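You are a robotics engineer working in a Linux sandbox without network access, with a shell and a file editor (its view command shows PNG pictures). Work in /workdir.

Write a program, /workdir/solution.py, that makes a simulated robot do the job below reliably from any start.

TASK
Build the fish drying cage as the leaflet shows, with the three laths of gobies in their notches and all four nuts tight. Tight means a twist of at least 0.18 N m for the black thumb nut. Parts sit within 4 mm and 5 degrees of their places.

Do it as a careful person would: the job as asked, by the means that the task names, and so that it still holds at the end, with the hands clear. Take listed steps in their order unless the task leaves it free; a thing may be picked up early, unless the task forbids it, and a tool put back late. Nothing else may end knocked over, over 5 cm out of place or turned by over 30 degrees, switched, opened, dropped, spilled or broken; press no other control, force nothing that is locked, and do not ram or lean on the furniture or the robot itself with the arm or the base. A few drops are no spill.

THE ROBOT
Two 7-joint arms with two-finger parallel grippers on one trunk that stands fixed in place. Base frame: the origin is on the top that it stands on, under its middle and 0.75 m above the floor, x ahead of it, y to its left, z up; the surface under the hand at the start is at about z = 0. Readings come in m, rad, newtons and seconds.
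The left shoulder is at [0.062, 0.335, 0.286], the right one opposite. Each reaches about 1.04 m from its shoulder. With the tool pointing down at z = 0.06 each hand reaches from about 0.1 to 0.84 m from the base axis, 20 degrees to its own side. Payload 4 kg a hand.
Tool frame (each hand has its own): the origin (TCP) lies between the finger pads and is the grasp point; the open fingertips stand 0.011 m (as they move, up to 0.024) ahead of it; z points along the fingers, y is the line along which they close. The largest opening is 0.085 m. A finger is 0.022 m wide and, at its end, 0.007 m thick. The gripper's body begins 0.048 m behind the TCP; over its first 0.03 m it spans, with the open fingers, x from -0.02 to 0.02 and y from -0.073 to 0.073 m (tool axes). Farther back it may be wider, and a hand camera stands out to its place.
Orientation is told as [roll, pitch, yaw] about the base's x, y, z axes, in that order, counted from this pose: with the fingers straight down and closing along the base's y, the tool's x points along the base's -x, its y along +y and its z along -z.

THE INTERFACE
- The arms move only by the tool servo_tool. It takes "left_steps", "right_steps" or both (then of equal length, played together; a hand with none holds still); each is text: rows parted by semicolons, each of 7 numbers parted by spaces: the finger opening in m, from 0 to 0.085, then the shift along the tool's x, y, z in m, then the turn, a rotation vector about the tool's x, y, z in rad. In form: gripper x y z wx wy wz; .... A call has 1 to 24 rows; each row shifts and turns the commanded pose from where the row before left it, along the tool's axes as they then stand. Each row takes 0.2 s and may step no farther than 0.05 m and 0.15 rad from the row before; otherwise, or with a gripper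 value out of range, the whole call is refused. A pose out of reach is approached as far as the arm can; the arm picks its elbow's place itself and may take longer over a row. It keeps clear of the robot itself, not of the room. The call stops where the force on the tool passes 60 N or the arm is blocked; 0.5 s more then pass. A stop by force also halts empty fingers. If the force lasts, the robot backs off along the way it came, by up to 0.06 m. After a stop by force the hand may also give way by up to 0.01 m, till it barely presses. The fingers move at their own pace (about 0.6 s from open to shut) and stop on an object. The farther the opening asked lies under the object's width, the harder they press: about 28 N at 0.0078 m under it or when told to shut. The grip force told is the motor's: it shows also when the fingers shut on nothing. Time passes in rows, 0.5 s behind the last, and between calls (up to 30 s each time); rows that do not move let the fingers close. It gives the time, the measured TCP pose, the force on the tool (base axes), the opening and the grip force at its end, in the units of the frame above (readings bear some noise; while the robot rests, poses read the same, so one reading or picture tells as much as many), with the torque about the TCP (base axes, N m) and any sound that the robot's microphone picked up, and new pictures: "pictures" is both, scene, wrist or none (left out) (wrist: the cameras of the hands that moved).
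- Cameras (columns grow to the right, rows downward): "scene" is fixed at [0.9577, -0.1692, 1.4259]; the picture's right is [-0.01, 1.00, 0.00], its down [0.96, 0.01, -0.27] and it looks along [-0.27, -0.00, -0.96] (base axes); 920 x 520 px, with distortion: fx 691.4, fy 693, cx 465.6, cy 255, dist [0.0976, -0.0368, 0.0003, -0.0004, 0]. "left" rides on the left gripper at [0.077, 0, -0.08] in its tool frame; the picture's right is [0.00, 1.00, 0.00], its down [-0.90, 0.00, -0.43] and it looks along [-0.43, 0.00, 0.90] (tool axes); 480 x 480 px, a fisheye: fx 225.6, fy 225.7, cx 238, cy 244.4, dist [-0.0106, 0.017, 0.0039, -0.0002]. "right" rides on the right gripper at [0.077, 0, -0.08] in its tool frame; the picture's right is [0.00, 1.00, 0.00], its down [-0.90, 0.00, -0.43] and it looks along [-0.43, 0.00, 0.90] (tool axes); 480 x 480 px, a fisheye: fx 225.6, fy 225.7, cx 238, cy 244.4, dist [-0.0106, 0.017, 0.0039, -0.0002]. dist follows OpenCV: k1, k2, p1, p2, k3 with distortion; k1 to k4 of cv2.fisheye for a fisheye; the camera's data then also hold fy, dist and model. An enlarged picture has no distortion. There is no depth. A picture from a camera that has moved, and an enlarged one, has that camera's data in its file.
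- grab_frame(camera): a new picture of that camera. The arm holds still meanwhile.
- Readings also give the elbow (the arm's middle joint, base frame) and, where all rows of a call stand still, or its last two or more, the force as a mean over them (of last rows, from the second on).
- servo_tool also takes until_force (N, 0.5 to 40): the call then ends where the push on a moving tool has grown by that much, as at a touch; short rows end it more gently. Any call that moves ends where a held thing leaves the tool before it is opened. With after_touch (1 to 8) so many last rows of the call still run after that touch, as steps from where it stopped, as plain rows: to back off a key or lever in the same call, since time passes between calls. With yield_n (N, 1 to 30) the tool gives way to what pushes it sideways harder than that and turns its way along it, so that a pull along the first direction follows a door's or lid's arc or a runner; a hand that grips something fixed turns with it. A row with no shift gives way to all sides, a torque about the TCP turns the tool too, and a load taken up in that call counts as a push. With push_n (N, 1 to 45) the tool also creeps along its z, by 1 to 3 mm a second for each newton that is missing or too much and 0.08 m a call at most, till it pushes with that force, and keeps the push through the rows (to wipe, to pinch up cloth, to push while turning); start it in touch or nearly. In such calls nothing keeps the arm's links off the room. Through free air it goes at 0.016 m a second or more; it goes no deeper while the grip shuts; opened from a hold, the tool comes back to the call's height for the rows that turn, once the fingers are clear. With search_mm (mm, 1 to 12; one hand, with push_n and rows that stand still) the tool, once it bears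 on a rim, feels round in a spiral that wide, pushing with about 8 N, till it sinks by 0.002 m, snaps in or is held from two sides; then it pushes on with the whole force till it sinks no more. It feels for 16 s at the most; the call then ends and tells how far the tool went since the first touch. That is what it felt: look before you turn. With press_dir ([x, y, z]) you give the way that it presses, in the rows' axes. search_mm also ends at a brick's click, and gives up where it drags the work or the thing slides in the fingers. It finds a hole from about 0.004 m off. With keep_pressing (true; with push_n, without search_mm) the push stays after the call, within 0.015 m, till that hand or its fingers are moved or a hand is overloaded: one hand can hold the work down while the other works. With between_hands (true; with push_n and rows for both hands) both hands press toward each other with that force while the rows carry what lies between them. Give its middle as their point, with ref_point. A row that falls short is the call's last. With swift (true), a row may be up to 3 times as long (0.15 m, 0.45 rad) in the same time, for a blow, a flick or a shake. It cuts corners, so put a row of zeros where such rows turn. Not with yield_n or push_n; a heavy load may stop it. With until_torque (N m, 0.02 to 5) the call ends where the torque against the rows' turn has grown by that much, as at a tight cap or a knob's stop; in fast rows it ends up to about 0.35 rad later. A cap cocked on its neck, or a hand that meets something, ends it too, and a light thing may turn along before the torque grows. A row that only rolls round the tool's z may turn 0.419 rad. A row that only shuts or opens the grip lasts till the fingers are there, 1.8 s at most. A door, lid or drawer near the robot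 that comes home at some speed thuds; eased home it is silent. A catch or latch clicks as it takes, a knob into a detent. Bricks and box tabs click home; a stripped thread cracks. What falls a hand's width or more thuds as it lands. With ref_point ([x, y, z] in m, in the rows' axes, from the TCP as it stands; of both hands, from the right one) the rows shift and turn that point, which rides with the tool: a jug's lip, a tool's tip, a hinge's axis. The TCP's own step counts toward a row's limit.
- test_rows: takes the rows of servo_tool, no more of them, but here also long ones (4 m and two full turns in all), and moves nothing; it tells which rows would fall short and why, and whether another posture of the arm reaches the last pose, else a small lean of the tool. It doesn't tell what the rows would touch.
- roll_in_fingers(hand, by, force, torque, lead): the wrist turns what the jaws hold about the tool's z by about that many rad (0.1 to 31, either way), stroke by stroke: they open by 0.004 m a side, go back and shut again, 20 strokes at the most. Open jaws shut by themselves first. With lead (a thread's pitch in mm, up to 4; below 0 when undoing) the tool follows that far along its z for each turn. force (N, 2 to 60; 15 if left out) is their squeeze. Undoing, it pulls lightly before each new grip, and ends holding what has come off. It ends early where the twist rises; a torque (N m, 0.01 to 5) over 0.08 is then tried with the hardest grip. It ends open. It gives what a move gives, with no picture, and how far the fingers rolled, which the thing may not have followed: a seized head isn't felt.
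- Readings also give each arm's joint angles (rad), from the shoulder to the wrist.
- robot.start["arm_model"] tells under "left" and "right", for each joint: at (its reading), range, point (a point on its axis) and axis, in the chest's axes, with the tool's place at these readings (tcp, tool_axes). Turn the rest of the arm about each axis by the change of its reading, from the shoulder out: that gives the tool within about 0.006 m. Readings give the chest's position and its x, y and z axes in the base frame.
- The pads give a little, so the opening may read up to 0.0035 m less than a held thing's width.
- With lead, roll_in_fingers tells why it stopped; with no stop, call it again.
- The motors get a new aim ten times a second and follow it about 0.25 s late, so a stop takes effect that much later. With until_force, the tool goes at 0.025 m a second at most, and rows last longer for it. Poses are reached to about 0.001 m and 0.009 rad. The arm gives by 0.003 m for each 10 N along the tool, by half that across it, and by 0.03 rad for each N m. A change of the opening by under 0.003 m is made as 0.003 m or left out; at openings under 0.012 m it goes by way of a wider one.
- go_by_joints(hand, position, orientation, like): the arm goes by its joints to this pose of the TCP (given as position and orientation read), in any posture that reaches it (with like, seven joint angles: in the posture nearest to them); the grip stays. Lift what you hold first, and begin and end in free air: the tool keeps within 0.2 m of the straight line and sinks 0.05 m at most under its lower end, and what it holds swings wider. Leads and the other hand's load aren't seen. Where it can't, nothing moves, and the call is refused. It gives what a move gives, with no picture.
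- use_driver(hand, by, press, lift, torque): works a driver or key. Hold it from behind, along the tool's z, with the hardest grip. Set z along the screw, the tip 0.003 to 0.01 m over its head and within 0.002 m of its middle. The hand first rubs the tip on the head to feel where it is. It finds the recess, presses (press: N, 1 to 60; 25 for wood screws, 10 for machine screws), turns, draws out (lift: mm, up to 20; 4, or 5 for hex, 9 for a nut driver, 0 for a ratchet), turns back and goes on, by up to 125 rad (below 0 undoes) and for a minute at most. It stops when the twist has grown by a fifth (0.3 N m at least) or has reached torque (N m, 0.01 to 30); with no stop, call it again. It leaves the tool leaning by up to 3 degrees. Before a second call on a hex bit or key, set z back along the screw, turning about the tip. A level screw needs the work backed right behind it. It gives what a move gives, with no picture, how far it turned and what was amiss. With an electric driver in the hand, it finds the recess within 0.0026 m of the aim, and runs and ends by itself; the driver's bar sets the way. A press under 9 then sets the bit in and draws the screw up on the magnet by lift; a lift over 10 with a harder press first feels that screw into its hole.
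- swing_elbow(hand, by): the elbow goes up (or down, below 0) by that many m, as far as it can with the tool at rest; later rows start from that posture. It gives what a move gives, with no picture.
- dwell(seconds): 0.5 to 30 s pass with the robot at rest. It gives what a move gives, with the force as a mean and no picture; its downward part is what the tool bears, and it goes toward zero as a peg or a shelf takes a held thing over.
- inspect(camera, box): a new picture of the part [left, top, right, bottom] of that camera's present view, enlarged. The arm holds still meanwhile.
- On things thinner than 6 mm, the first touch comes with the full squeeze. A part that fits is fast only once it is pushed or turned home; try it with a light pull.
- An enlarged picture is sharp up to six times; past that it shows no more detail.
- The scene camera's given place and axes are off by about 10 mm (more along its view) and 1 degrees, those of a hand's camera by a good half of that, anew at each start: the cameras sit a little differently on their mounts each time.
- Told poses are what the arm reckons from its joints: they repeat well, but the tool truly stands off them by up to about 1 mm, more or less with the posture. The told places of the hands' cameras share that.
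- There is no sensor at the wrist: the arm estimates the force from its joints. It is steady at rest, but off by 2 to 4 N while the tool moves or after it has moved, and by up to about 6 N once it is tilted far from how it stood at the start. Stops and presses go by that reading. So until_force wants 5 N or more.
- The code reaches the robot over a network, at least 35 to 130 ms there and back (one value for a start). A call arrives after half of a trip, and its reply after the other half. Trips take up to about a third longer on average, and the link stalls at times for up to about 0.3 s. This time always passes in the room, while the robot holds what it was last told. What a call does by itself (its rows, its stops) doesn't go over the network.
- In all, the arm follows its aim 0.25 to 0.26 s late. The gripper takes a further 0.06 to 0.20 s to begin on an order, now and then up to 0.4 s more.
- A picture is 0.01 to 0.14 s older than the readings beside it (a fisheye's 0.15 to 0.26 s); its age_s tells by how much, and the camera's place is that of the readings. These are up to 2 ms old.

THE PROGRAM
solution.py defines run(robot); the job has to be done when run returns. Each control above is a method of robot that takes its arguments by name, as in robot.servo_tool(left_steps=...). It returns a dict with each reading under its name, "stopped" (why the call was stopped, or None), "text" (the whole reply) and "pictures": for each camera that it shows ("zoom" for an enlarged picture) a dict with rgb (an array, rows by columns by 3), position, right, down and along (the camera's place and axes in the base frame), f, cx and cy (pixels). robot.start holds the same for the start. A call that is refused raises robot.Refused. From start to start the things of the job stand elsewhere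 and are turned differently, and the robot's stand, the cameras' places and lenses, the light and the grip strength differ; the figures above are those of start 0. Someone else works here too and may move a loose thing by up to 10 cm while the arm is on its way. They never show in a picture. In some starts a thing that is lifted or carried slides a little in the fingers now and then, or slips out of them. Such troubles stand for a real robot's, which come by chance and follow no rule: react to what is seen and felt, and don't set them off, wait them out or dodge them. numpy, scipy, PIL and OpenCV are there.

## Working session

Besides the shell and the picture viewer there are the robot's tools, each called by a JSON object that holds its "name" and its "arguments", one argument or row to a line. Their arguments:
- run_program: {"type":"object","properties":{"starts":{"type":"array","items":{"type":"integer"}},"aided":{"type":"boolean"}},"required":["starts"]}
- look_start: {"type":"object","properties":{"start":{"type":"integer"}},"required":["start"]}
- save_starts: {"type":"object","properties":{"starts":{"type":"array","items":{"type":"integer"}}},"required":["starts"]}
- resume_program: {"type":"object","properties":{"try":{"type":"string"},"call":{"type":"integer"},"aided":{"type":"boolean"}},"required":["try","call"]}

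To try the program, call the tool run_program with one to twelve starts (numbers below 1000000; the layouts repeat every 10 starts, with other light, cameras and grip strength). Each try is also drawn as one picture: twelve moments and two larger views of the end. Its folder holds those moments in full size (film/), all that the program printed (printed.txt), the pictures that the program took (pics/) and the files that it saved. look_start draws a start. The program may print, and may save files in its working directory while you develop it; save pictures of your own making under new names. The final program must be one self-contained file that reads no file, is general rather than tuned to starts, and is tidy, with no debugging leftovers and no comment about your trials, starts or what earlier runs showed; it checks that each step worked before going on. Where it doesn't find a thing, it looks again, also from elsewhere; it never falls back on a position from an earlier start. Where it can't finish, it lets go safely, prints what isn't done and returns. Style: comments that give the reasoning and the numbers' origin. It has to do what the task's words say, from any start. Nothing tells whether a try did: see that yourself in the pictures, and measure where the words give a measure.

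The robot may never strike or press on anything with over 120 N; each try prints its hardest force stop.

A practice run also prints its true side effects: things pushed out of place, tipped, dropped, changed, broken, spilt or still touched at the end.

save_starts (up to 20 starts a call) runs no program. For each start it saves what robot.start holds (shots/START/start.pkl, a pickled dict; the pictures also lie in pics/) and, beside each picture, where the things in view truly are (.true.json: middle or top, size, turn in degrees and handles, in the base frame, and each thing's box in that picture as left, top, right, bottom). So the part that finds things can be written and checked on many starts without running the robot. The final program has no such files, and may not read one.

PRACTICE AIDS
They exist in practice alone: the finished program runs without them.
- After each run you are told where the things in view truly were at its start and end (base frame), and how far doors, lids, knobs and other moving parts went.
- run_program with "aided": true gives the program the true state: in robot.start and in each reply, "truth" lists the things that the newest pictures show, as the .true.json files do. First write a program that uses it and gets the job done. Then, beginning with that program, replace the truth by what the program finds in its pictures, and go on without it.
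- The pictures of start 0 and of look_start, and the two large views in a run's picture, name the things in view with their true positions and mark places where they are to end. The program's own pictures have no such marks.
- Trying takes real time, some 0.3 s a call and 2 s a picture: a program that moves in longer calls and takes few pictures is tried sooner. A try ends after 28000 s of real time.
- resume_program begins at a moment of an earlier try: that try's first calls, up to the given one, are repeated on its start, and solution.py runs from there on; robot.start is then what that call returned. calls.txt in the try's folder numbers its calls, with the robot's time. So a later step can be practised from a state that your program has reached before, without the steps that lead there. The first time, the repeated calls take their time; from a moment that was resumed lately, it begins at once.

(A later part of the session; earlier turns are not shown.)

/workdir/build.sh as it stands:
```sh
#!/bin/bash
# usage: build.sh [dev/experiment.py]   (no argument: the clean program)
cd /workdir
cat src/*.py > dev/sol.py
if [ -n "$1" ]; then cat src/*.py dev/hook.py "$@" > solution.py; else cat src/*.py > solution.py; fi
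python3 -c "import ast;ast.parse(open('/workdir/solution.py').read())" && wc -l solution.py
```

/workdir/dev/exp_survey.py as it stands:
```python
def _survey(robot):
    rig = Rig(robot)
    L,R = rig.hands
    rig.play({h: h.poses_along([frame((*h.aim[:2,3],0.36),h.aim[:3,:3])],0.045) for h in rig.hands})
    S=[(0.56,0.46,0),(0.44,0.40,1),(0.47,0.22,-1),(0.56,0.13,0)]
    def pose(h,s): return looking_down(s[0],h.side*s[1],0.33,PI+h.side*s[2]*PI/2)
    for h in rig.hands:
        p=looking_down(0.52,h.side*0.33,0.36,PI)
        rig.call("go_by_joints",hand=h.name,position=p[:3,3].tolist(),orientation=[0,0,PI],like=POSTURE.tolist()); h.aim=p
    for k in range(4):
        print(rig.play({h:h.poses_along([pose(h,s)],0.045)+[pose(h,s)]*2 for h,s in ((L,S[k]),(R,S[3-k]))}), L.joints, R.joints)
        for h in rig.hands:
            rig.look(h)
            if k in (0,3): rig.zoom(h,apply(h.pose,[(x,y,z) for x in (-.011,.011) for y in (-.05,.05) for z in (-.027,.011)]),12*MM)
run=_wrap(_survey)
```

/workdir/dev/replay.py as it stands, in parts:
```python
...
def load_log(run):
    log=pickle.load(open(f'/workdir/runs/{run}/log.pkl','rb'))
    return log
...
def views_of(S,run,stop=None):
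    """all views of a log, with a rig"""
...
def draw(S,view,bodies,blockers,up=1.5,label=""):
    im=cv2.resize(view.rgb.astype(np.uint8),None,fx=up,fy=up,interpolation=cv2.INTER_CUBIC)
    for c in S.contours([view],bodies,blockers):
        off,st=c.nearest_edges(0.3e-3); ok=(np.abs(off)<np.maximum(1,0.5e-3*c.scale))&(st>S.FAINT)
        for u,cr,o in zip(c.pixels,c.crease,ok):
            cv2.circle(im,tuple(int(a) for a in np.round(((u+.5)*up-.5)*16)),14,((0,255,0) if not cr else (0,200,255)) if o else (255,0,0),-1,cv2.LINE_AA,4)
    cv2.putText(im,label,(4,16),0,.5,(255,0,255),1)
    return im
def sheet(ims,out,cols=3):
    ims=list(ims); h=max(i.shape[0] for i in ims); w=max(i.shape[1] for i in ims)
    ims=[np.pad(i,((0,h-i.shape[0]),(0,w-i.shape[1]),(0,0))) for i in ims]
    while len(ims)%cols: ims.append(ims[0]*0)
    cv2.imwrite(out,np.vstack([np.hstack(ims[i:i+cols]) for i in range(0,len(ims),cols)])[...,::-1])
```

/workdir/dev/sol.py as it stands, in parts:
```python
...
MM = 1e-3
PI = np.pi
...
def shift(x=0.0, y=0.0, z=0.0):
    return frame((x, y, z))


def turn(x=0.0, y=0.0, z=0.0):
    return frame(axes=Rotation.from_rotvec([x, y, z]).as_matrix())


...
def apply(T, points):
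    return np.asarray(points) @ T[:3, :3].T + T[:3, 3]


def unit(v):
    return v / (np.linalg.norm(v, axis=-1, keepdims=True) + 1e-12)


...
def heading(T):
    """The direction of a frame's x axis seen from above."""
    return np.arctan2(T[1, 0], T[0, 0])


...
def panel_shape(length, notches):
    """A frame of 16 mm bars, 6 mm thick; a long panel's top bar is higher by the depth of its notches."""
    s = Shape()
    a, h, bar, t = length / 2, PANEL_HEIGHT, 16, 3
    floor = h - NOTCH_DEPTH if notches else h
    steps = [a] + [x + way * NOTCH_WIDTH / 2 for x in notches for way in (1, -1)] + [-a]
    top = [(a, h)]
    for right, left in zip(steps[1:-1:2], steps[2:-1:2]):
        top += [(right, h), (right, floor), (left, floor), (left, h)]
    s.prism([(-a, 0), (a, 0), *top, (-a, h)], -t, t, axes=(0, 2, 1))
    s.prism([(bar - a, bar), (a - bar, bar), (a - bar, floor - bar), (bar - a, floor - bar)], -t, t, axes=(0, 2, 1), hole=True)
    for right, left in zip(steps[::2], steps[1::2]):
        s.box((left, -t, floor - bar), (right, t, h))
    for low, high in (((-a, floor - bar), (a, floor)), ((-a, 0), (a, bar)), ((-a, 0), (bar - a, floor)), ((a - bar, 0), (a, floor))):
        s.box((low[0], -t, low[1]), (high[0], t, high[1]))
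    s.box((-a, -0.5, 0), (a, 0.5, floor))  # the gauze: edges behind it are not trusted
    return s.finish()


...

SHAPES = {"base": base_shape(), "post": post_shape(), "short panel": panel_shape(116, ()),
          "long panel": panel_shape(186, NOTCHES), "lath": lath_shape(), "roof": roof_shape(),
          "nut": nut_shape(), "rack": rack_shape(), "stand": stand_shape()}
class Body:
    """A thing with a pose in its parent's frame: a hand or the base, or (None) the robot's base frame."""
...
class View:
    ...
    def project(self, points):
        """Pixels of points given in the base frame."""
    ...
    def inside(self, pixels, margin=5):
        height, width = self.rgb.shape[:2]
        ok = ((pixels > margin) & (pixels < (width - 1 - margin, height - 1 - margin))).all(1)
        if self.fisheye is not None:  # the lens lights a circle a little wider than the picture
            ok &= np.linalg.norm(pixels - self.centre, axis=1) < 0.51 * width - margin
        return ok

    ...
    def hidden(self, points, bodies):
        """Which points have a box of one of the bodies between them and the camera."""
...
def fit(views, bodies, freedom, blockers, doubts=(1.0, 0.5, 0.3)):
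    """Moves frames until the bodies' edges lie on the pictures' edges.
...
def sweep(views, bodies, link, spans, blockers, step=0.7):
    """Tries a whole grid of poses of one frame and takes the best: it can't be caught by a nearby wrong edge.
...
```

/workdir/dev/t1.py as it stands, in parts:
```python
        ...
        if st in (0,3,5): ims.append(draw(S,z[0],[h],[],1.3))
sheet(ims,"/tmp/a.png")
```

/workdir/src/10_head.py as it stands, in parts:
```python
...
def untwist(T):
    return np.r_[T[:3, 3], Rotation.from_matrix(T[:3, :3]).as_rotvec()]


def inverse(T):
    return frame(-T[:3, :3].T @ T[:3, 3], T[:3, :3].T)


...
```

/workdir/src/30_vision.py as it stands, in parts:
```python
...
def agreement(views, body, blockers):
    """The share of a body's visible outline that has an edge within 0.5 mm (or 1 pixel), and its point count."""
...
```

View /workdir/start0/pics/000_scene.png

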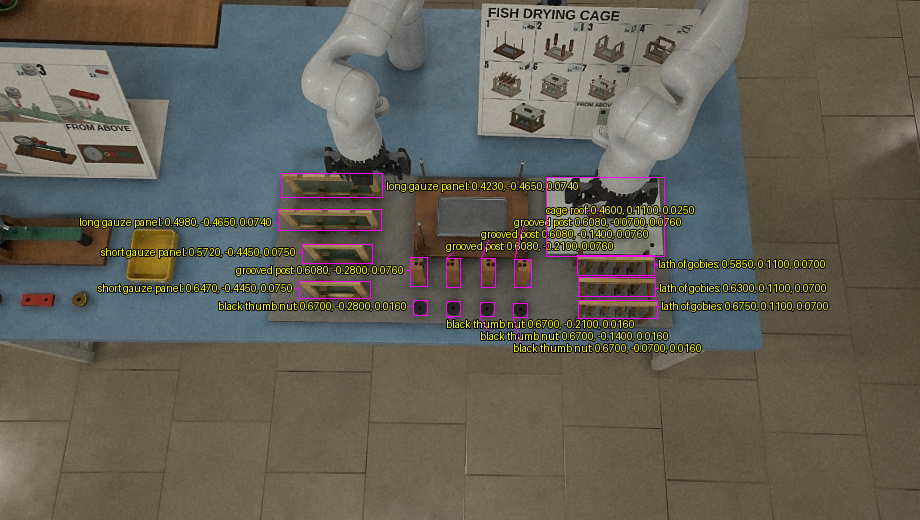

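```bash
cd /workdir && cat > dev/t2.py <<'EOF'
from replay import *
import sol as S
for st in (0,1):
    rig,V=views_of(S,f"008_start{st}")
    sheet([v.rgb.astype(np.uint8) for v in V if v.fisheye is not None],f"/tmp/s{st}.png",4)
log=load_log("008_start0")
print(log[0][2].keys())
for t in log[0][2]["truth"]: print(t)
EOF
cd dev && python3 t2.py | cut -c1-330; cat /workdir/runs/008_start0/printed.txt | tail -30 | cut -c1-250
```

```text
dict_keys(['stopped', 'text', 't', 'left_position', 'left_orientation', 'left_force', 'left_moment', 'left_opening', 'left_gripper_force', 'left_joint angles', 'left_elbow', 'right_position', 'right_orientation', 'right_force', 'right_moment', 'right_opening', 'right_gripper_force', 'right_joint angles', 'right_elbow', 'chest po
{'name': 'grooved post', 'centre': [0.608, -0.28, 0.076], 'size': [0.024, 0.024, 0.135], 'yaw': 90.0, 'tilt': 0, 'foot_top_z': [0.008, 0.143]}
{'name': 'grooved post', 'centre': [0.608, -0.21, 0.076], 'size': [0.024, 0.024, 0.135], 'yaw': 180.0, 'tilt': 0, 'foot_top_z': [0.008, 0.143]}
{'name': 'grooved post', 'centre': [0.608, -0.14, 0.076], 'size': [0.024, 0.024, 0.135], 'yaw': 90.0, 'tilt': 0, 'foot_top_z': [0.008, 0.143]}
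{'name': 'grooved post', 'centre': [0.608, -0.07, 0.076], 'size': [0.024, 0.024, 0.135], 'yaw': 180.0, 'tilt': 0, 'foot_top_z': [0.008, 0.143]}
{'name': 'long gauze panel', 'centre': [0.423, -0.465, 0.074], 'size': [0.186, 0.006, 0.133], 'yaw': 90.0, 'tilt': 3, 'foot_top_z': [0.008, 0.141]}
{'name': 'long gauze panel', 'centre': [0.498, -0.465, 0.074], 'size': [0.186, 0.006, 0.133], 'yaw': 90.0, 'tilt': 3, 'foot_top_z': [0.008, 0.141]}
{'name': 'short gauze panel', 'centre': [0.572, -0.445, 0.075], 'size': [0.116, 0.006, 0.133], 'yaw': 90.0, 'tilt': 1, 'foot_top_z': [0.008, 0.141]}
{'name': 'short gauze panel', 'centre': [0.647, -0.445, 0.075], 'size': [0.116, 0.006, 0.133], 'yaw': 90.0, 'tilt': 1, 'foot_top_z': [0.008, 0.141]}
{'name': 'lath of gobies', 'centre': [0.675, 0.11, 0.07], 'size': [0.025, 0.148, 0.106], 'yaw': 180.0, 'tilt': 0, 'foot_top_z': [0.017, 0.123]}
{'name': 'lath of gobies', 'centre': [0.63, 0.11, 0.07], 'size': [0.025, 0.148, 0.106], 'yaw': 180.0, 'tilt': 0, 'foot_top_z': [0.017, 0.123]}
{'name': 'lath of gobies', 'centre': [0.585, 0.11, 0.07], 'size': [0.025, 0.148, 0.106], 'yaw': 180.0, 'tilt': 0, 'foot_top_z': [0.017, 0.123]}
{'name': 'cage roof', 'centre': [0.46, 0.11, 0.025], 'size': [0.244, 0.174, 0.033], 'yaw': 90.0, 'tilt': 0, 'foot_top_z': [0.008, 0.041]}
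{'name': 'black thumb nut', 'centre': [0.67, -0.28, 0.016], 'size': [0.028, 0.028, 0.016], 'yaw': 90.0, 'tilt': 0, 'foot_top_z': [0.008, 0.024]}
{'name': 'black thumb nut', 'centre': [0.67, -0.21, 0.016], 'size': [0.028, 0.028, 0.016], 'yaw': 90.0, 'tilt': 0, 'foot_top_z': [0.008, 0.024]}
{'name': 'black thumb nut', 'centre': [0.67, -0.14, 0.016], 'size': [0.028, 0.028, 0.016], 'yaw': 90.0, 'tilt': 0, 'foot_top_z': [0.008, 0.024]}
{'name': 'black thumb nut', 'centre': [0.67, -0.07, 0.016], 'size': [0.028, 0.028, 0.016], 'yaw': 90.0, 'tilt': 0, 'foot_top_z': [0.008, 0.024]}
None [-0.22   0.501  0.066  1.121 -0.033  1.52   0.284] [ 0.372  0.562 -0.017  1.019  0.012  1.56  -0.384]
None [ 0.077  0.183  0.323  1.585 -0.061  1.381 -1.318] [ 0.016  0.295 -0.337  1.45   0.098  1.41   1.216]
None [ 0.08   0.291 -0.248  1.45   0.073  1.41   1.237] [ 0.002  0.182  0.23   1.585 -0.044  1.377 -1.333]
None [ 0.401  0.564  0.052  1.012 -0.03   1.569 -0.354] [-0.279  0.506 -0.042  1.112  0.021  1.527  0.243]
real s 31 cpu 1 {'servo_tool': 10, 'go_by_joints': 9, 'grab_frame': 8, 'inspect': 3} calls 21
```

View /tmp/s0.png

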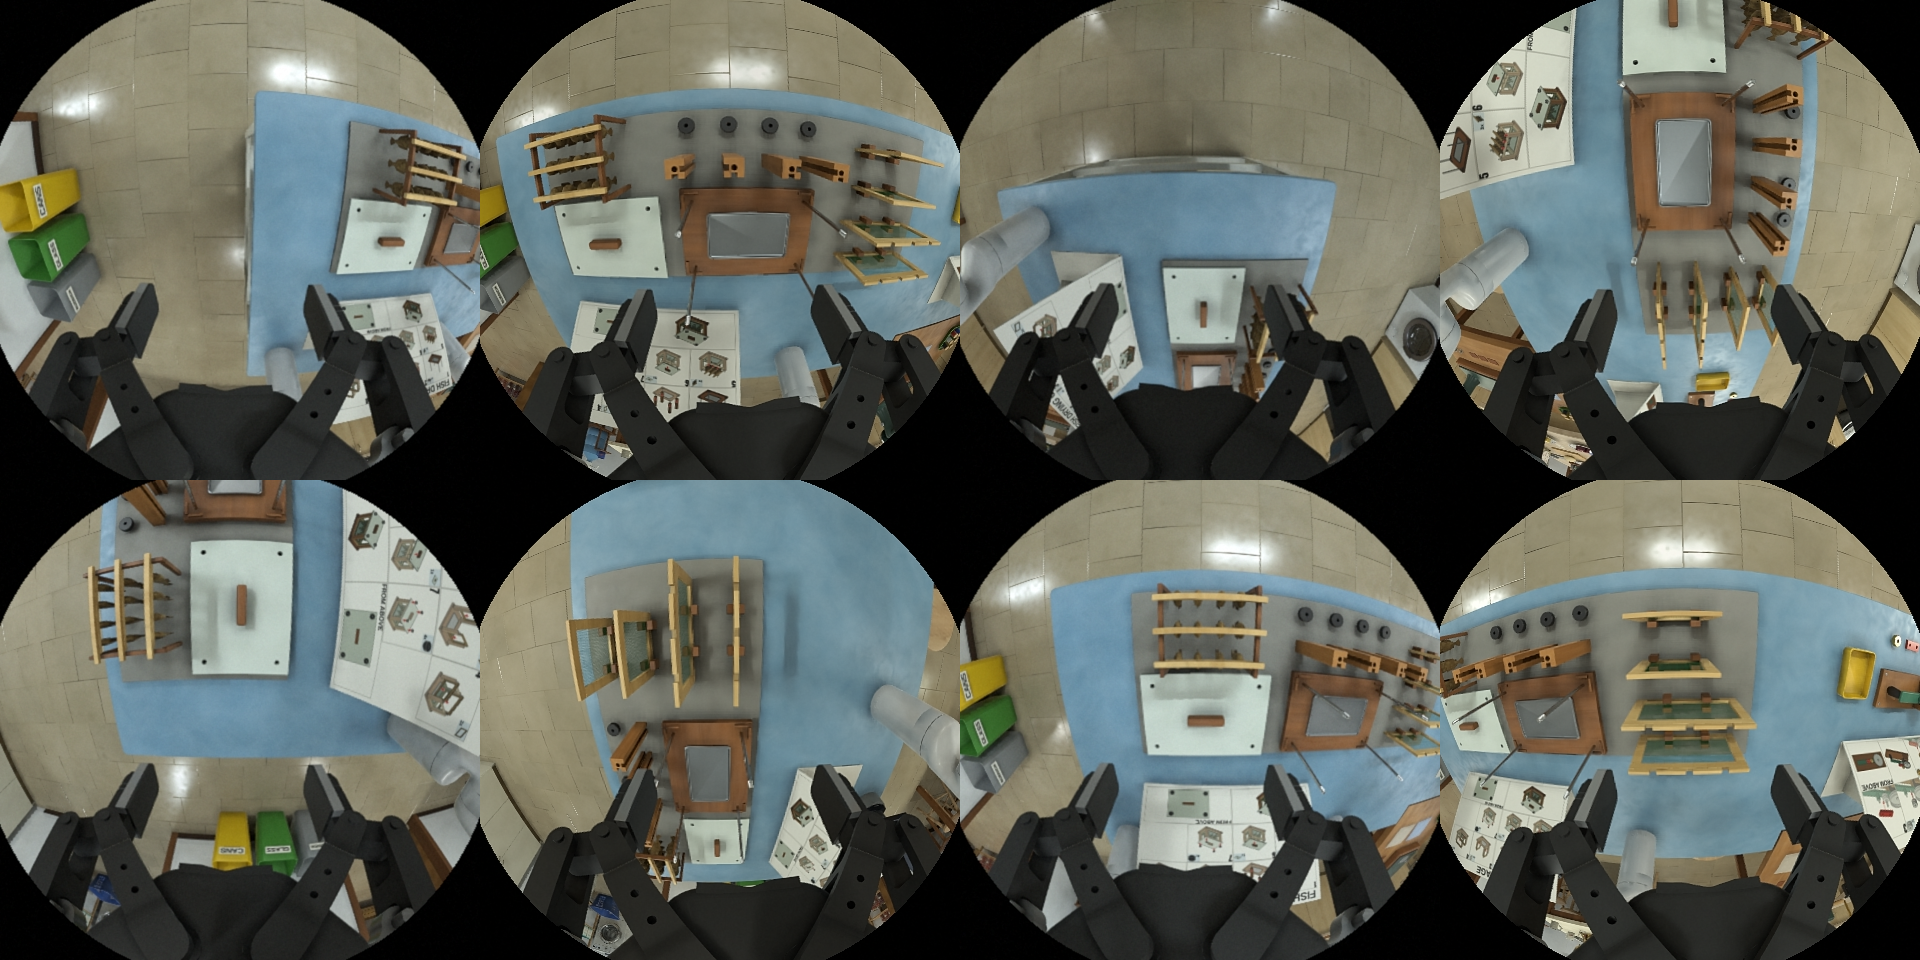

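```bash
cd /workdir && cat > src/40_search.py <<'EOF'


# ---------------------------------------------------------------- finding parts

# Rough colours of the top faces as ranges of warmth, (red - blue) / (red + blue), and of brightness. The
# ranges are wide because every camera has its own cast; the edges tell the rest.
LOOKS = {"base": ((0.2, 1), (30, 255)), "roof": ((-0.2, 0.2), (110, 255)), "nut": ((-0.25, 0.2), (0, 115)),
         "post": ((0.2, 1), (50, 255)), "long panel": ((0.12, 1), (80, 255)), "short panel": ((0.12, 1), (80, 255)),
         "lath": ((0.12, 1), (80, 255))}
SYMMETRY = {"nut": 0, "post": 2 * PI}  # the turn after which a top face looks the same; else half a turn


def top_outline(kind, rest):
    """The edge points and directions of the largest face that looks up when the part rests in this pose."""
    shape = SHAPES[kind]
    points, tangent = apply(rest, shape.points), shape.tangent @ rest[:3, :3].T
    faces = [face @ rest[:3, :3].T for face in (shape.face_a, shape.face_b)]
    up = np.maximum(faces[0][:, 2], faces[1][:, 2]) > 0.9
    levels = np.rint(points[:, 2] / MM)
    values, counts = np.unique(levels[up], return_counts=True)
    level = values[counts >= 0.8 * counts.max()].max()
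    keep = up & (levels == level)
    inward = -np.where(faces[0][:, 2:] > 0.9, faces[1], faces[0])
    return points[keep], tangent[keep], inward[keep]


def edge_map(views, xs, ys, z, blockers):
    """The views' edges laid on a level plane and averaged: only edges that lie in that plane add up.

    An edge is a complex number of size up to 1 with twice the edge's angle, so that its sign plays no part.
    """
    def plane(every):
        x, y = np.meshgrid(xs[::every], ys[::every])
        return np.stack([x, y, 0 * x + z], -1)

    size, pitch = (len(xs), len(ys)), xs[1] - xs[0]
    total, weights = np.zeros(size[::-1], np.complex64), np.zeros(size[::-1], np.float32)
    fine, coarse = plane(1), plane(4)
    for view in views:
        spots, eye = coarse.reshape(-1, 3), view.eye()[:3, 3]
        steepness = np.clip(unit(eye - spots)[:, 2], 0, 1)
        weight = steepness ** 3 * (steepness > 0.5) * view.inside(view.project(spots)) * ~view.hidden(spots, blockers)
        weight = cv2.resize(cv2.erode(weight.reshape(coarse.shape[:2]).astype(np.float32), None), size)
        flat = np.log(view.colours(view.project(fine.reshape(-1, 3)).reshape(*size[::-1], 2)) + 20)
        flat = cv2.GaussianBlur(flat, None, 0.8)
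        gradient = cv2.Sobel(flat, -1, 1, 0) / 8 + 1j * cv2.Sobel(flat, -1, 0, 1) / 8
        # Steps of under about 10 % in brightness fade out.
        total += weight * (gradient ** 2).sum(2) / ((np.abs(gradient) ** 2).sum(2) + 0.06 ** 2)
        weights += weight
    return total / (weights + 0.3)


def proposals(views, kind, rest, area, count, blockers):
    """The poses within an area (low and high x, y) where the outline of a part's top matches best."""
    points, tangent, _ = top_outline(kind, rest)
    radius = np.linalg.norm(points[:, :2], axis=1).max()
    pitch = 3 * MM if kind in ("base", "roof") else 1.5 * MM if radius < 0.03 else 2 * MM
    border = int(radius / pitch) + 2
    xs, ys = (np.arange(low - border * pitch, high + border * pitch, pitch) for low, high in zip(*area))
    edges = edge_map(views, xs, ys, points[0, 2], blockers)
    planes = np.ascontiguousarray(edges.real), np.ascontiguousarray(edges.imag)
    some = np.linspace(0, len(points) - 1, 44).astype(int)
    places, normals = points[some, :2] @ (1, 1j) / pitch, -(tangent[some, :2] @ (1, 1j)) ** 2
    height, width = len(ys) - 2 * border, len(xs) - 2 * border
    best, best_yaw = np.full((height, width), -1, np.float32), np.zeros((height, width), np.float32)
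    period = SYMMETRY.get(kind, PI) if rest[2, 2] > 0.9 else 2 * PI
    for yaw in np.arange(0, period + 1e-6, 1.8 * pitch / radius):
        score = np.zeros_like(best)
        for place, normal in zip(np.round(places * np.exp(1j * yaw)), normals * np.exp(2j * yaw) / len(some)):
            row, column = border + int(place.imag), border + int(place.real)
            for part, share in zip(planes, (normal.real, normal.imag)):
                cv2.scaleAdd(part[row:row + height, column:column + width], float(share), score, score)
        best_yaw[score > best] = yaw
        best = np.maximum(best, score)
    found = []
    for _ in range(count):
        row, column = np.unravel_index(best.argmax(), best.shape)
        yaw = float(best_yaw[row, column])
        found.append((shift(xs[column + border], ys[row + border]) @ turn(z=yaw) @ rest, best[row, column]))
        reach = np.ptp(points[:, :2], axis=0) / 2 / pitch + 5
        cv2.ellipse(best, (int(column), int(row)), tuple(int(r) for r in reach), np.degrees(yaw), 0, 360, -1, -1)
    return found


def looks_right(views, body, blockers):
    """Whether the face that looks up has the colour of that kind of part."""
    T = body.place()
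    points, _, inward = top_outline(body.kind, T)
    points = (points + 2.5 * MM * inward)[::5]
    colours = []
    for view in views:
        pixels = view.project(points)
        pixels = pixels[view.inside(pixels) & ~view.hidden(points, blockers)]
        if len(pixels):
            colours.append(view.colours(pixels[None])[0])
    if not colours:
        return False, 0, 0
    red, green, blue = np.median(np.vstack(colours), axis=0)
    measured = (red - blue) / (red + blue + 1), (red + green + blue) / 3
    return all(low <= value <= high for value, (low, high) in zip(measured, LOOKS[body.kind])), *measured
EOF
./build.sh dev/exp_survey.py; cat > dev/t3.py <<'EOF'
from replay import *
import sol as S, time
np.set_printoptions(precision=1,suppress=True,linewidth=170)
NAMES={'grooved post':'post','long gauze panel':'long panel','short gauze panel':'short panel','lath of gobies':'lath','cage roof':'roof','black thumb nut':'nut'}
def calibrate(rig,V):
    for h in rig.hands:
        mine=[v for v in V if v.camera is h.camera]; fe=[v for v in mine if v.fisheye is not None]
        S.sweep(fe,[h],h.camera,(16,16,22,0,0,0),[],step=1.3)
        S.fit(fe,[h],{h.camera:(6,6,6,15,15,15)},[],(1.5,1,0.7,0.5,0.3,0.3))
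if __name__=="__main__":
  for st in sys.argv[1:]:
    rig,V=views_of(S,f"008_start{st}"); calibrate(rig,V)
    truth=load_log(f"008_start{st}")[0][2]["truth"]
    fe=[v for v in V if v.fisheye is not None]
    for kind,z,n in (("base",.028,1),("roof",.008,1),("long panel",.008,2),("lath",.115,3),("short panel",.008,2),("post",.008,4),("nut",.008,4)):
        t=time.time()
        P=S.proposals(fe,kind,S.shift(z=z),((0.25,-0.7),(0.8,0.7)),n+4,rig.hands)
        print(st,kind,round(time.time()-t,1))
        for T,s in P:
            tr=[np.array(x["centre"][:2]) for x in truth if NAMES[x["name"]]==kind]
            d=min([np.linalg.norm(T[:2,3]-x) for x in tr],default=9)
            print("   ",T[:2,3]*1e3,round(np.degrees(S.heading(T))),round(float(s),2),"d",round(d*1e3),np.round(S.looks_right(fe,S.Body(kind,T),rig.hands),2).tolist())
EOF
cd dev && python3 t3.py 0
```

```text
787 solution.py
0 base 0.7
    [463. 110.] 90 0.65 d 9000 [0.0, -0.05000000074505806, 145.0399932861328]
    [ 472. -175.] 90 0.65 d 9000 [1.0, 0.27000001072883606, 80.69999694824219]
    [646. 137.] 90 0.35 d 9000 [0.0, 0.05000000074505806, 108.33000183105469]
    [ 607. -175.] 90 0.34 d 9000 [1.0, 0.25, 77.83999633789062]
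    [ 463. -421.] 90 0.3 d 9000 [0.0, 0.029999999329447746, 106.6500015258789]
0 roof 0.7
    [460. 110.] 89 0.73 d 0 [1.0, -0.009999999776482582, 180.75]
    [ 472. -175.] 91 0.43 d 285 [0.0, 0.3100000023841858, 71.83000183105469]
    [ 646. -175.] 89 0.35 d 340 [0.0, 0.09000000357627869, 94.37999725341797]
    [646. 122.] 91 0.3 d 186 [1.0, -0.009999999776482582, 120.19999694824219]
    [646. -28.] 89 0.29 d 232 [0.0, 0.09000000357627869, 97.80000305175781]
0 long panel 1.5
    [ 426. -464.] 91 0.59 d 3 [1.0, 0.20000000298023224, 160.89999389648438]
    [ 502. -464.] 91 0.58 d 4 [1.0, 0.23999999463558197, 164.8699951171875]
    [398.  32.] 91 0.53 d 498 [0.0, -0.12999999523162842, 120.33000183105469]
    [578. 104.] 89 0.46 d 575 [0.0, 0.05999999865889549, 95.73999786376953]
    [398. 136.] 91 0.46 d 602 [0.0, -0.14000000059604645, 123.23999786376953]
    [398. -72.] 91 0.44 d 394 [0.0, -0.12999999523162842, 122.18000030517578]
0 lath 1.4
    [586. 108.] 89 0.79 d 2 [1.0, 0.2199999988079071, 163.44000244140625]
    [630. 108.] 89 0.73 d 2 [1.0, 0.25, 155.42999267578125]
    [674. 108.] 89 0.72 d 2 [1.0, 0.2199999988079071, 163.6999969482422]
    [ 426. -466.] 89 0.59 d 598 [1.0, 0.28999999165534973, 127.31999969482422]
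    [ 500. -466.] 89 0.58 d 582 [1.0, 0.2800000011920929, 131.13999938964844]
    [394.  24.] 89 0.52 d 209 [0.0, -0.17000000178813934, 113.20999908447266]
    [ 650. -430.] 89 0.49 d 540 [1.0, 0.12999999523162842, 123.94999694824219]
0 short panel 1.2
    [ 572. -446.] 89 0.73 d 1 [1.0, 0.23999999463558197, 171.30999755859375]
    [ 648. -446.] 89 0.67 d 1 [1.0, 0.23000000417232513, 164.41000366210938]
    [578. 106.] 89 0.66 d 551 [0.0, 0.05999999865889549, 96.11000061035156]
    [ 428. -468.] 89 0.62 d 146 [1.0, 0.23999999463558197, 160.4199981689453]
    [ 502. -468.] 92 0.59 d 74 [1.0, 0.25, 158.50999450683594]
    [398.  96.] 89 0.59 d 568 [0.0, -0.11999999731779099, 122.66999816894531]
0 post 1.8
    [ 607. -211.] -178 0.63 d 1 [1.0, 0.36000001430511475, 114.91000366210938]
    [ 607.  -281.5] 86 0.6 d 2 [1.0, 0.3499999940395355, 120.98999786376953]
    [607.  -71.5] -178 0.59 d 2 [1.0, 0.3199999928474426, 123.23999786376953]
    [ 607. -142.] 86 0.57 d 2 [1.0, 0.33000001311302185, 119.66999816894531]
    [287.5 -80.5] 153 0.28 d 321 [0.0, 0.019999999552965164, 156.22000122070312]
    [ 608.5 -187. ] 86 0.23 d 23 [1.0, 0.4399999976158142, 65.37000274658203]
    [ 589.  -482.5] 10 0.23 d 203 [0.0, 0.05000000074505806, 127.79000091552734]
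    [415. -43.] 0 0.23 d 195 [0.0, -0.15000000596046448, 138.0399932861328]
0 nut 1.3
    [ 670.  -281.5] 0 0.64 d 2 [1.0, 0.009999999776482582, 65.01000213623047]
    [668.5 -71.5] 0 0.59 d 2 [1.0, 0.009999999776482582, 63.77000045776367]
    [ 670. -211.] 0 0.53 d 1 [1.0, 0.09000000357627869, 66.33000183105469]
    [ 668.5 -142. ] 0 0.49 d 3 [1.0, 0.019999999552965164, 57.529998779296875]
    [455.5 134. ] 0 0.27 d 296 [0.0, 0.25999999046325684, 90.44000244140625]
    [457.  86.] 0 0.24 d 264 [0.0, 0.25999999046325684, 93.80000305175781]
    [ 635.5 -404.5] 0 0.23 d 129 [0.0, 0.20999999344348907, 70.25]
    [ 604.  -209.5] 0 0.21 d 66 [0.0, 0.3799999952316284, 55.16999816894531]
```

```bash
cd /workdir && python3 - <<'EOF'
import re
p='src/40_search.py'
s=open(p).read()
s=s.replace('''        found.append((shift(xs[column + border], ys[row + border]) @ turn(z=yaw) @ rest, best[row, column]))
''','''        if best[row, column] > 0.2:  # a part scores 0.5 to 0.8, a bare top 0
            found.append(shift(xs[column + border], ys[row + border]) @ turn(z=yaw) @ rest)
''')
s=s.replace('''        return False, 0, 0
''','''        return False
''').replace('''zip(measured, LOOKS[body.kind])), *measured''','''zip(measured, LOOKS[body.kind]))''')
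s+='''

def overlap(a, b, margin=0.0):
    """Whether any box of one body reaches into a box of the other, by the separating axis test."""
    T = inverse(a.place()) @ b.place()
    if np.linalg.norm(apply(T, b.shape.middle) - a.shape.middle) > a.shape.reach + b.shape.reach + margin:
        return False
    own, other = np.eye(3), T[:3, :3].T
    axes = np.vstack([own, other, np.cross(own[:, None], other[None]).reshape(-1, 3)])
    axes = unit(axes[np.linalg.norm(axes, axis=1) > 0.05])
    spread_a = np.ptp(a.shape.boxes, axis=1) / 2 @ np.abs(own @ axes.T)
    spread_b = np.ptp(b.shape.boxes, axis=1) / 2 @ np.abs(other @ axes.T)
    apart = (a.shape.boxes.mean(1) @ axes.T)[:, None] - (apply(T, b.shape.boxes.mean(1)) @ axes.T)[None]
    return bool((np.abs(apart) < spread_a[:, None] + spread_b[None] + margin).all(2).any())


def play_of(body, slide, spin, lift=0.0, tilt=0.0):
    """Bounds for a resting part's pose along and about its own axes; a standing panel leans in its stand."""
    upright = np.abs(body.place()[2, :3]) > 0.7
    bounds = np.r_[np.where(upright, lift, slide), np.where(upright, spin * (body.kind != "nut"), tilt)]
    if "panel" in body.kind and upright[2]:
        bounds[[1, 3]] = 2.5 * slide, 20 * slide
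    return bounds


def lay_on(views, body, blockers, slide):
    """Fits a resting part that is known to within slide (mm); returns how well it then agrees."""
    spin = min(slide / body.shape.reach, 100) if body.kind != "post" else 30 * slide
    sweep(views, [body], body, play_of(body, slide, spin), blockers, step=max(0.7, slide / 4))
    fit(views, [body], {body: play_of(body, slide, spin, 0.7, 3)}, blockers, (1.5, 1.0, 0.7, 0.5, 0.3))
    share, count = agreement(views, body, blockers)
    return share * (count >= 15)


def find(views, kind, rest, area, count, known):
    """Up to count parts of a kind, best first, that stand clear of the known bodies."""
    hands = [body for body in known if body.kind == "hand"]
    rated = []
    for pose in proposals(views, kind, rest, area, count + 5, hands):
        body = Body(kind, pose)
        if looks_right(views, body, known) and not any(overlap(body, other, -2 * MM) for other in known):
            share = lay_on(views, body, known + [body], 5)
            print("     ", kind, (body.pose[:3, 3] * 1e3).round(1), round(share, 2))  # DEBUG
            rated.append((share, body))
    found = []
    for share, body in sorted(rated, key=lambda entry: -entry[0]):
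        if share > 0.5 and len(found) < count and not any(overlap(body, other, -1 * MM) for other in known + found):
            found.append(body)
    return found
'''
open(p,'w').write(s)
EOF
./build.sh dev/exp_survey.py; cat > dev/t4.py <<'EOF'
from t3 import *
for st in sys.argv[1:]:
    rig,V=views_of(S,f"008_start{st}"); calibrate(rig,V)
    truth=load_log(f"008_start{st}")[0][2]["truth"]
    fe=[v for v in V if v.fisheye is not None]
    known=list(rig.hands); t=time.time()
    for kind,z,n in (("base",.028,1),("roof",.008,1),("long panel",.008,2),("lath",.115,3),("short panel",.008,2),("post",.008,4),("nut",.008,4)):
        F=S.find(fe,kind,S.shift(z=z),((0.25,-0.7),(0.8,0.7)),n,known)
        known+=F
        print(st,kind,len(F),n)
        if kind=="base":
            fr={F[0]:(5,5,5,2,2,30),**{h.camera:(1,1,1,10,10,10) for h in rig.hands}}
            S.fit(fe,F+rig.hands,fr,known,(1.5,1,.7,.5))
    print(round(time.time()-t,1)); t=time.time()
    parts=known[2:]
    fr={**{b:S.play_of(b,3,30,3,3) for b in parts},**{h.camera:(1,1,1,10,10,10) for h in rig.hands}}
    for v in fe:
        fr[v.hands[v.camera.parent]]=(.3,.3,.3,1,1,1)
    S.fit(fe,known,fr,known,(1,.7,.5,.3))
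    print(round(time.time()-t,1))
    for h in rig.hands: print(h.name,S.untwist(S.inverse(S.TOLD_MOUNT)@h.camera.pose)*1e3)
    for b in parts:
        print(b.kind,b.pose[:3,3]*1e3,round(np.degrees(S.heading(b.pose)),1),b.pose[:2,2]*1e3,np.round(S.agreement(fe,b,known),2).tolist())
    sheet([draw(S,v,parts,known,1.3) for v in fe],"/tmp/a.png",4)
EOF
cd dev && python3 t4.py 0
```

```text
837 solution.py
      base [ 472.7 -176.2   28.5] 0.85
      base [ 602.4 -176.5   27.4] 0.49
0 base 1 1
      roof [459.8 109.9   7.4] 0.88
      roof [648.5 131.    8.7] 0.38
0 roof 1 1
      long panel [ 494.8 -465.7    8. ] 0.83
      long panel [ 419.2 -465.6    8.3] 0.9
      long panel [588.8  92.9   7.1] 0.39
0 long panel 2 2
      lath [585.1 109.7 115.1] 0.83
      lath [675.8 109.5 114.3] 0.92
      lath [630.4 109.4 114.7] 0.93
      lath [ 648.3 -458.9  115.9] 0.5
0 lath 3 3
      short panel [ 569.1 -445.8    7.9] 0.83
      short panel [ 644.2 -446.     7.3] 0.85
0 short panel 2 2
      post [ 608.  -210.8    7.8] 0.88
      post [ 608.  -281.1    7.9] 0.88
      post [608.4 -70.5   7.4] 0.87
      post [ 607.8 -140.8    7.6] 0.85
      post [ 611.8 -187.3    7.6] 0.46
0 post 4 4
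      nut [ 669.9 -281.     8.4] 0.94
      nut [670.2 -70.8   8.1] 0.88
      nut [ 670.2 -211.1    8.1] 0.9
      nut [ 670.  -140.8    8.1] 0.93
0 nut 4 4
15.2
4.1
left [ 4.   0.8 -6.4 -4.1  4.1 -3.5]
right [-7.9  0.9  2.  -0.4 -5.6 17.9]
base [ 472.7 -175.4   27.5] 89.9 [ 1.7 -1.8] [0.89, 1629.0]
roof [459.7 110.2   7.9] 90.0 [-3.3  4.1] [0.9, 1282.0]
long panel [ 419.  -465.8    8.1] 89.9 [59.5  1.8] [0.9, 757.0]
long panel [ 494.7 -465.8    7.9] 90.0 [53.6  1.5] [0.82, 883.0]
lath [630.2 109.8 114.2] 89.9 [-0.1  0.8] [0.92, 276.0]
lath [675.7 109.8 113.6] 89.9 [-3.2 -0.2] [0.94, 355.0]
lath [584.9 110.  114.9] 89.9 [1.9 0.7] [0.84, 377.0]
short panel [ 644.2 -446.     7.5] 90.0 [31.1  1.7] [0.87, 452.0]
short panel [ 569.1 -445.8    8. ] 89.8 [30.3  0.8] [0.82, 609.0]
post [ 608.  -281.     7.8] 90.0 [-1.2  1.4] [0.93, 430.0]
post [ 608.1 -210.6    7.8] 179.5 [-2.1 -2. ] [0.93, 326.0]
post [608.4 -70.2   7.5] 179.9 [-3.5 -3.4] [0.91, 438.0]
post [ 607.9 -140.6    7.5] 90.1 [-0.1 -0.7] [0.95, 242.0]
nut [ 669.7 -280.7    8.9] -0.0 [-0.2 -0.1] [0.96, 124.0]
nut [ 669.6 -140.4   10. ] 0.0 [ 0.1 -0.1] [0.86, 71.0]
nut [ 670.1 -210.7    8.2] 0.0 [-0.2  0.2] [0.93, 87.0]
nut [670.  -70.4   7.7] -0.0 [-0.1 -0.2] [0.88, 123.0]
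```

```bash
cd /workdir/dev && (python3 t4.py 1 2 3 4 5 > /tmp/o1.txt & python3 t4.py 6 27 8 9 13 14 > /tmp/o2.txt; wait); cat /tmp/o1.txt /tmp/o2.txt | python3 -c "
import sys
cur=[];line=''
for l in sys.stdin:
    if l.startswith('      '): cur.append(float(l.split()[-1]))
    elif l[0].isdigit() and len(l.split())>2:
        w=l.split(); n=int(w[-1]); cur.sort(reverse=True)
        line+=' %s %s/%s %.2f|%.2f'%(w[1][:3],w[-2],n,cur[n-1] if len(cur)>=n else 0,cur[n] if len(cur)>n else 0); cur=[]
        if w[1]=='nut': print(w[0],line); line=''
    elif l.startswith('base') or l.startswith('roof'): print('    ',l.strip())
"
```

```text
6  bas 0/1 0.00|0.00 bas 1/1 0.82|0.00 roo 1/1 0.91|0.39 lon 2/2 0.80|0.55 lat 3/3 0.82|0.48 sho 2/2 0.78|0.00 pos 4/4 0.66|0.39 nut 4/4 0.74|0.54
     base [473.1  25.2  27.5] 90.0 [ 1.5 -1.1] [0.86, 1835.0]
     roof [460.1 310.6   8.1] 90.0 [-1.8  2.2] [0.91, 1112.0]
27  bas 1/1 0.74|0.00 roo 1/1 0.92|0.46 lon 2/2 0.81|0.58 lat 3/3 0.81|0.00 sho 2/2 0.76|0.00 pos 4/4 0.74|0.47 nut 4/4 0.83|0.53
     base [473.8  25.6  27.5] 89.9 [-0.8 -3.1] [0.87, 1700.0]
     roof [461.  311.    7.7] 90.0 [-2.6  4. ] [0.92, 1061.0]
8  bas 1/1 0.71|0.00 roo 1/1 0.83|0.37 lon 2/2 0.53|0.00 lat 3/3 0.74|0.47 sho 1/2 0.00|0.00 pos 4/4 0.75|0.49 nut 4/4 0.75|0.51
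     base [ 473.1 -174.8   27.2] 90.0 [ 1.  -0.5] [0.88, 1669.0]
     roof [460.6 110.7   8. ] 89.9 [-2.3  1.5] [0.88, 1298.0]
9  bas 1/1 0.86|0.00 roo 1/1 0.87|0.42 lon 2/2 0.84|0.55 lat 3/3 0.85|0.57 sho 2/2 0.80|0.00 pos 4/4 0.76|0.47 nut 4/4 0.84|0.00
     base [ 472.8 -174.4   27.2] 90.1 [ 0.7 -0.4] [0.89, 1659.0]
     roof [459.5 111.4   8. ] 90.0 [-2.1  4.4] [0.89, 1276.0]
13  bas 1/1 0.85|0.47 roo 1/1 0.87|0.39 lon 2/2 0.78|0.47 lat 3/3 0.85|0.45 sho 2/2 0.76|0.00 pos 4/4 0.78|0.36 nut 4/4 0.79|0.00
     base [ 473.1 -174.6   27.1] 90.1 [ 3.4 -1.4] [0.88, 1588.0]
     roof [459.9 111.1   7.9] 90.2 [-1.9  5.5] [0.88, 1245.0]Traceback (most recent call last):
  File "/workdir/dev/t4.py", line 12, in <module>
    fr={F[0]:(5,5,5,2,2,30),**{h.camera:(1,1,1,10,10,10) for h in rig.hands}}
        ~^^^
IndexError: list index out of range
Traceback (most recent call last):
  File "/workdir/dev/t4.py", line 12, in <module>
    fr={F[0]:(5,5,5,2,2,30),**{h.camera:(1,1,1,10,10,10) for h in rig.hands}}
        ~^^^
IndexError: list index out of range
```

```bash
cd /workdir/dev && cat > t5.py <<'EOF'
from t3 import *
def col(views, body, blockers):
    T = body.place()
    points, _, inward = S.top_outline(body.kind, T)
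    points = (points + 2.5 * S.MM * inward)[::5]
    colours = []
    for view in views:
        pixels = view.project(points)
        pixels = pixels[view.inside(pixels) & ~view.hidden(points, blockers)]
        if len(pixels): colours.append(view.colours(pixels[None])[0])
    r,g,b=np.median(np.vstack(colours), axis=0); return round(float((r-b)/(r+b)),2),int((r+g+b)/3)
ims=[]
for st in [0,1,2,3,4,5,6,27,8,9,13,14]:
    rig,V=views_of(S,f"008_start{st}"); calibrate(rig,V)
    fe=[v for v in V if v.fisheye is not None]
    dy=0.2*(st%10 in(1,2,6,7))
    B=[S.Body(k,S.shift(x,y+dy,z)@S.turn(z=np.pi/2)) for k,x,y,z in (("base",.473,-.175,.028),("roof",.46,.11,.008),("long panel",.426,-.465,.008),("short panel",.573,-.445,.008),("lath",.63,.11,.115),("post",.608,-.28,.008),("nut",.67,-.28,.008))]
    print(st,[col(fe,b,rig.hands) for b in B])
    print("     ",[(S.untwist(S.inverse(S.TOLD_MOUNT)@h.camera.pose)*1e3).round(1).tolist() for h in rig.hands])
    if st in (1,8,14): ims+=[draw(S,v,B+rig.hands,rig.hands,1.3) for v in (fe[1],fe[5],fe[6])]
sheet(ims,"/tmp/a.png",3)
EOF
python3 t5.py
```

```text
0 [(0.27, 80), (-0.01, 182), (0.21, 163), (0.23, 173), (0.25, 155), (0.34, 120), (0.01, 66)]
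      [[3.5, 0.6, -6.3, -6.1, 6.7, -5.6], [-8.1, 0.6, 2.2, -3.5, -3.9, 17.2]]
1 [(0.17, 74), (-0.08, 140), (0.09, 151), (0.17, 165), (0.19, 124), (0.31, 109), (-0.0, 76)]
      [[5.3, -0.9, -1.5, -3.5, 2.1, -5.1], [6.1, -1.0, -5.3, -7.5, 0.1, 1.5]]
2 [(0.18, 103), (-0.05, 205), (0.02, 196), (0.1, 218), (0.19, 185), (0.26, 156), (-0.04, 92)]
      [[4.7, -2.6, 3.5, 0.3, -3.6, 0.6], [-3.4, 4.5, -10.9, -7.0, 9.8, 3.9]]
3 [(0.29, 70), (0.01, 153), (0.19, 133), (0.25, 136), (0.27, 146), (0.39, 102), (0.06, 57)]
      [[3.8, 6.0, -1.6, -7.3, 5.8, 2.4], [-1.1, 1.3, 8.9, 0.8, 4.0, 6.2]]
4 [(0.24, 76), (-0.03, 166), (0.17, 162), (0.21, 174), (0.23, 143), (0.33, 120), (0.0, 67)]
      [[2.8, -6.1, -9.9, -2.9, 4.9, -8.0], [1.9, -1.0, 9.0, -1.7, 7.0, 2.0]]
5 [(0.2, 87), (-0.05, 184), (0.1, 162), (0.14, 176), (0.2, 160), (0.28, 131), (-0.06, 78)]
      [[2.3, 7.3, 5.9, -8.3, 11.3, -1.6], [-2.7, 6.3, -6.1, -14.1, -7.7, 0.9]]
6 [(0.22, 74), (-0.04, 161), (0.17, 142), (0.2, 154), (0.23, 151), (0.29, 106), (-0.0, 70)]
      [[1.7, 2.6, 3.7, -5.0, 8.6, 3.3], [0.7, -4.0, 10.9, 1.6, 1.8, -6.3]]
27 [(0.2, 95), (-0.06, 190), (0.13, 188), (0.16, 199), (0.21, 175), (0.29, 139), (0.03, 80)]
      [[1.0, 7.2, 16.6, -0.9, 9.6, -0.4], [-8.9, 4.0, -1.4, 1.7, -0.3, 4.6]]
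8 [(0.22, 94), (-0.04, 193), (0.13, 185), (0.16, 194), (0.24, 172), (0.31, 137), (0.01, 79)]
      [[-4.6, -0.4, 8.7, -6.4, -2.8, -8.1], [8.6, 1.2, 5.0, -5.1, 14.7, -0.8]]
9 [(0.23, 89), (-0.03, 178), (0.13, 185), (0.21, 192), (0.22, 160), (0.34, 137), (-0.0, 74)]
      [[-1.7, -0.2, 7.6, -0.2, 4.6, -3.5], [-0.1, 3.8, 2.6, -0.2, 6.4, -2.8]]
13 [(0.22, 84), (-0.02, 176), (0.08, 165), (0.21, 172), (0.25, 161), (0.32, 124), (-0.01, 73)]
      [[-0.6, 2.1, -0.0, -3.6, -5.0, -13.4], [0.4, 6.2, 4.6, -7.9, 11.6, 5.5]]
14 [(0.2, 86), (-0.05, 186), (0.15, 173), (0.18, 183), (0.2, 168), (0.3, 129), (0.01, 75)]
      [[-4.7, -1.9, 8.3, 6.1, 4.8, -4.5], [-1.0, 2.2, -1.7, 0.1, -1.8, -4.6]]
```

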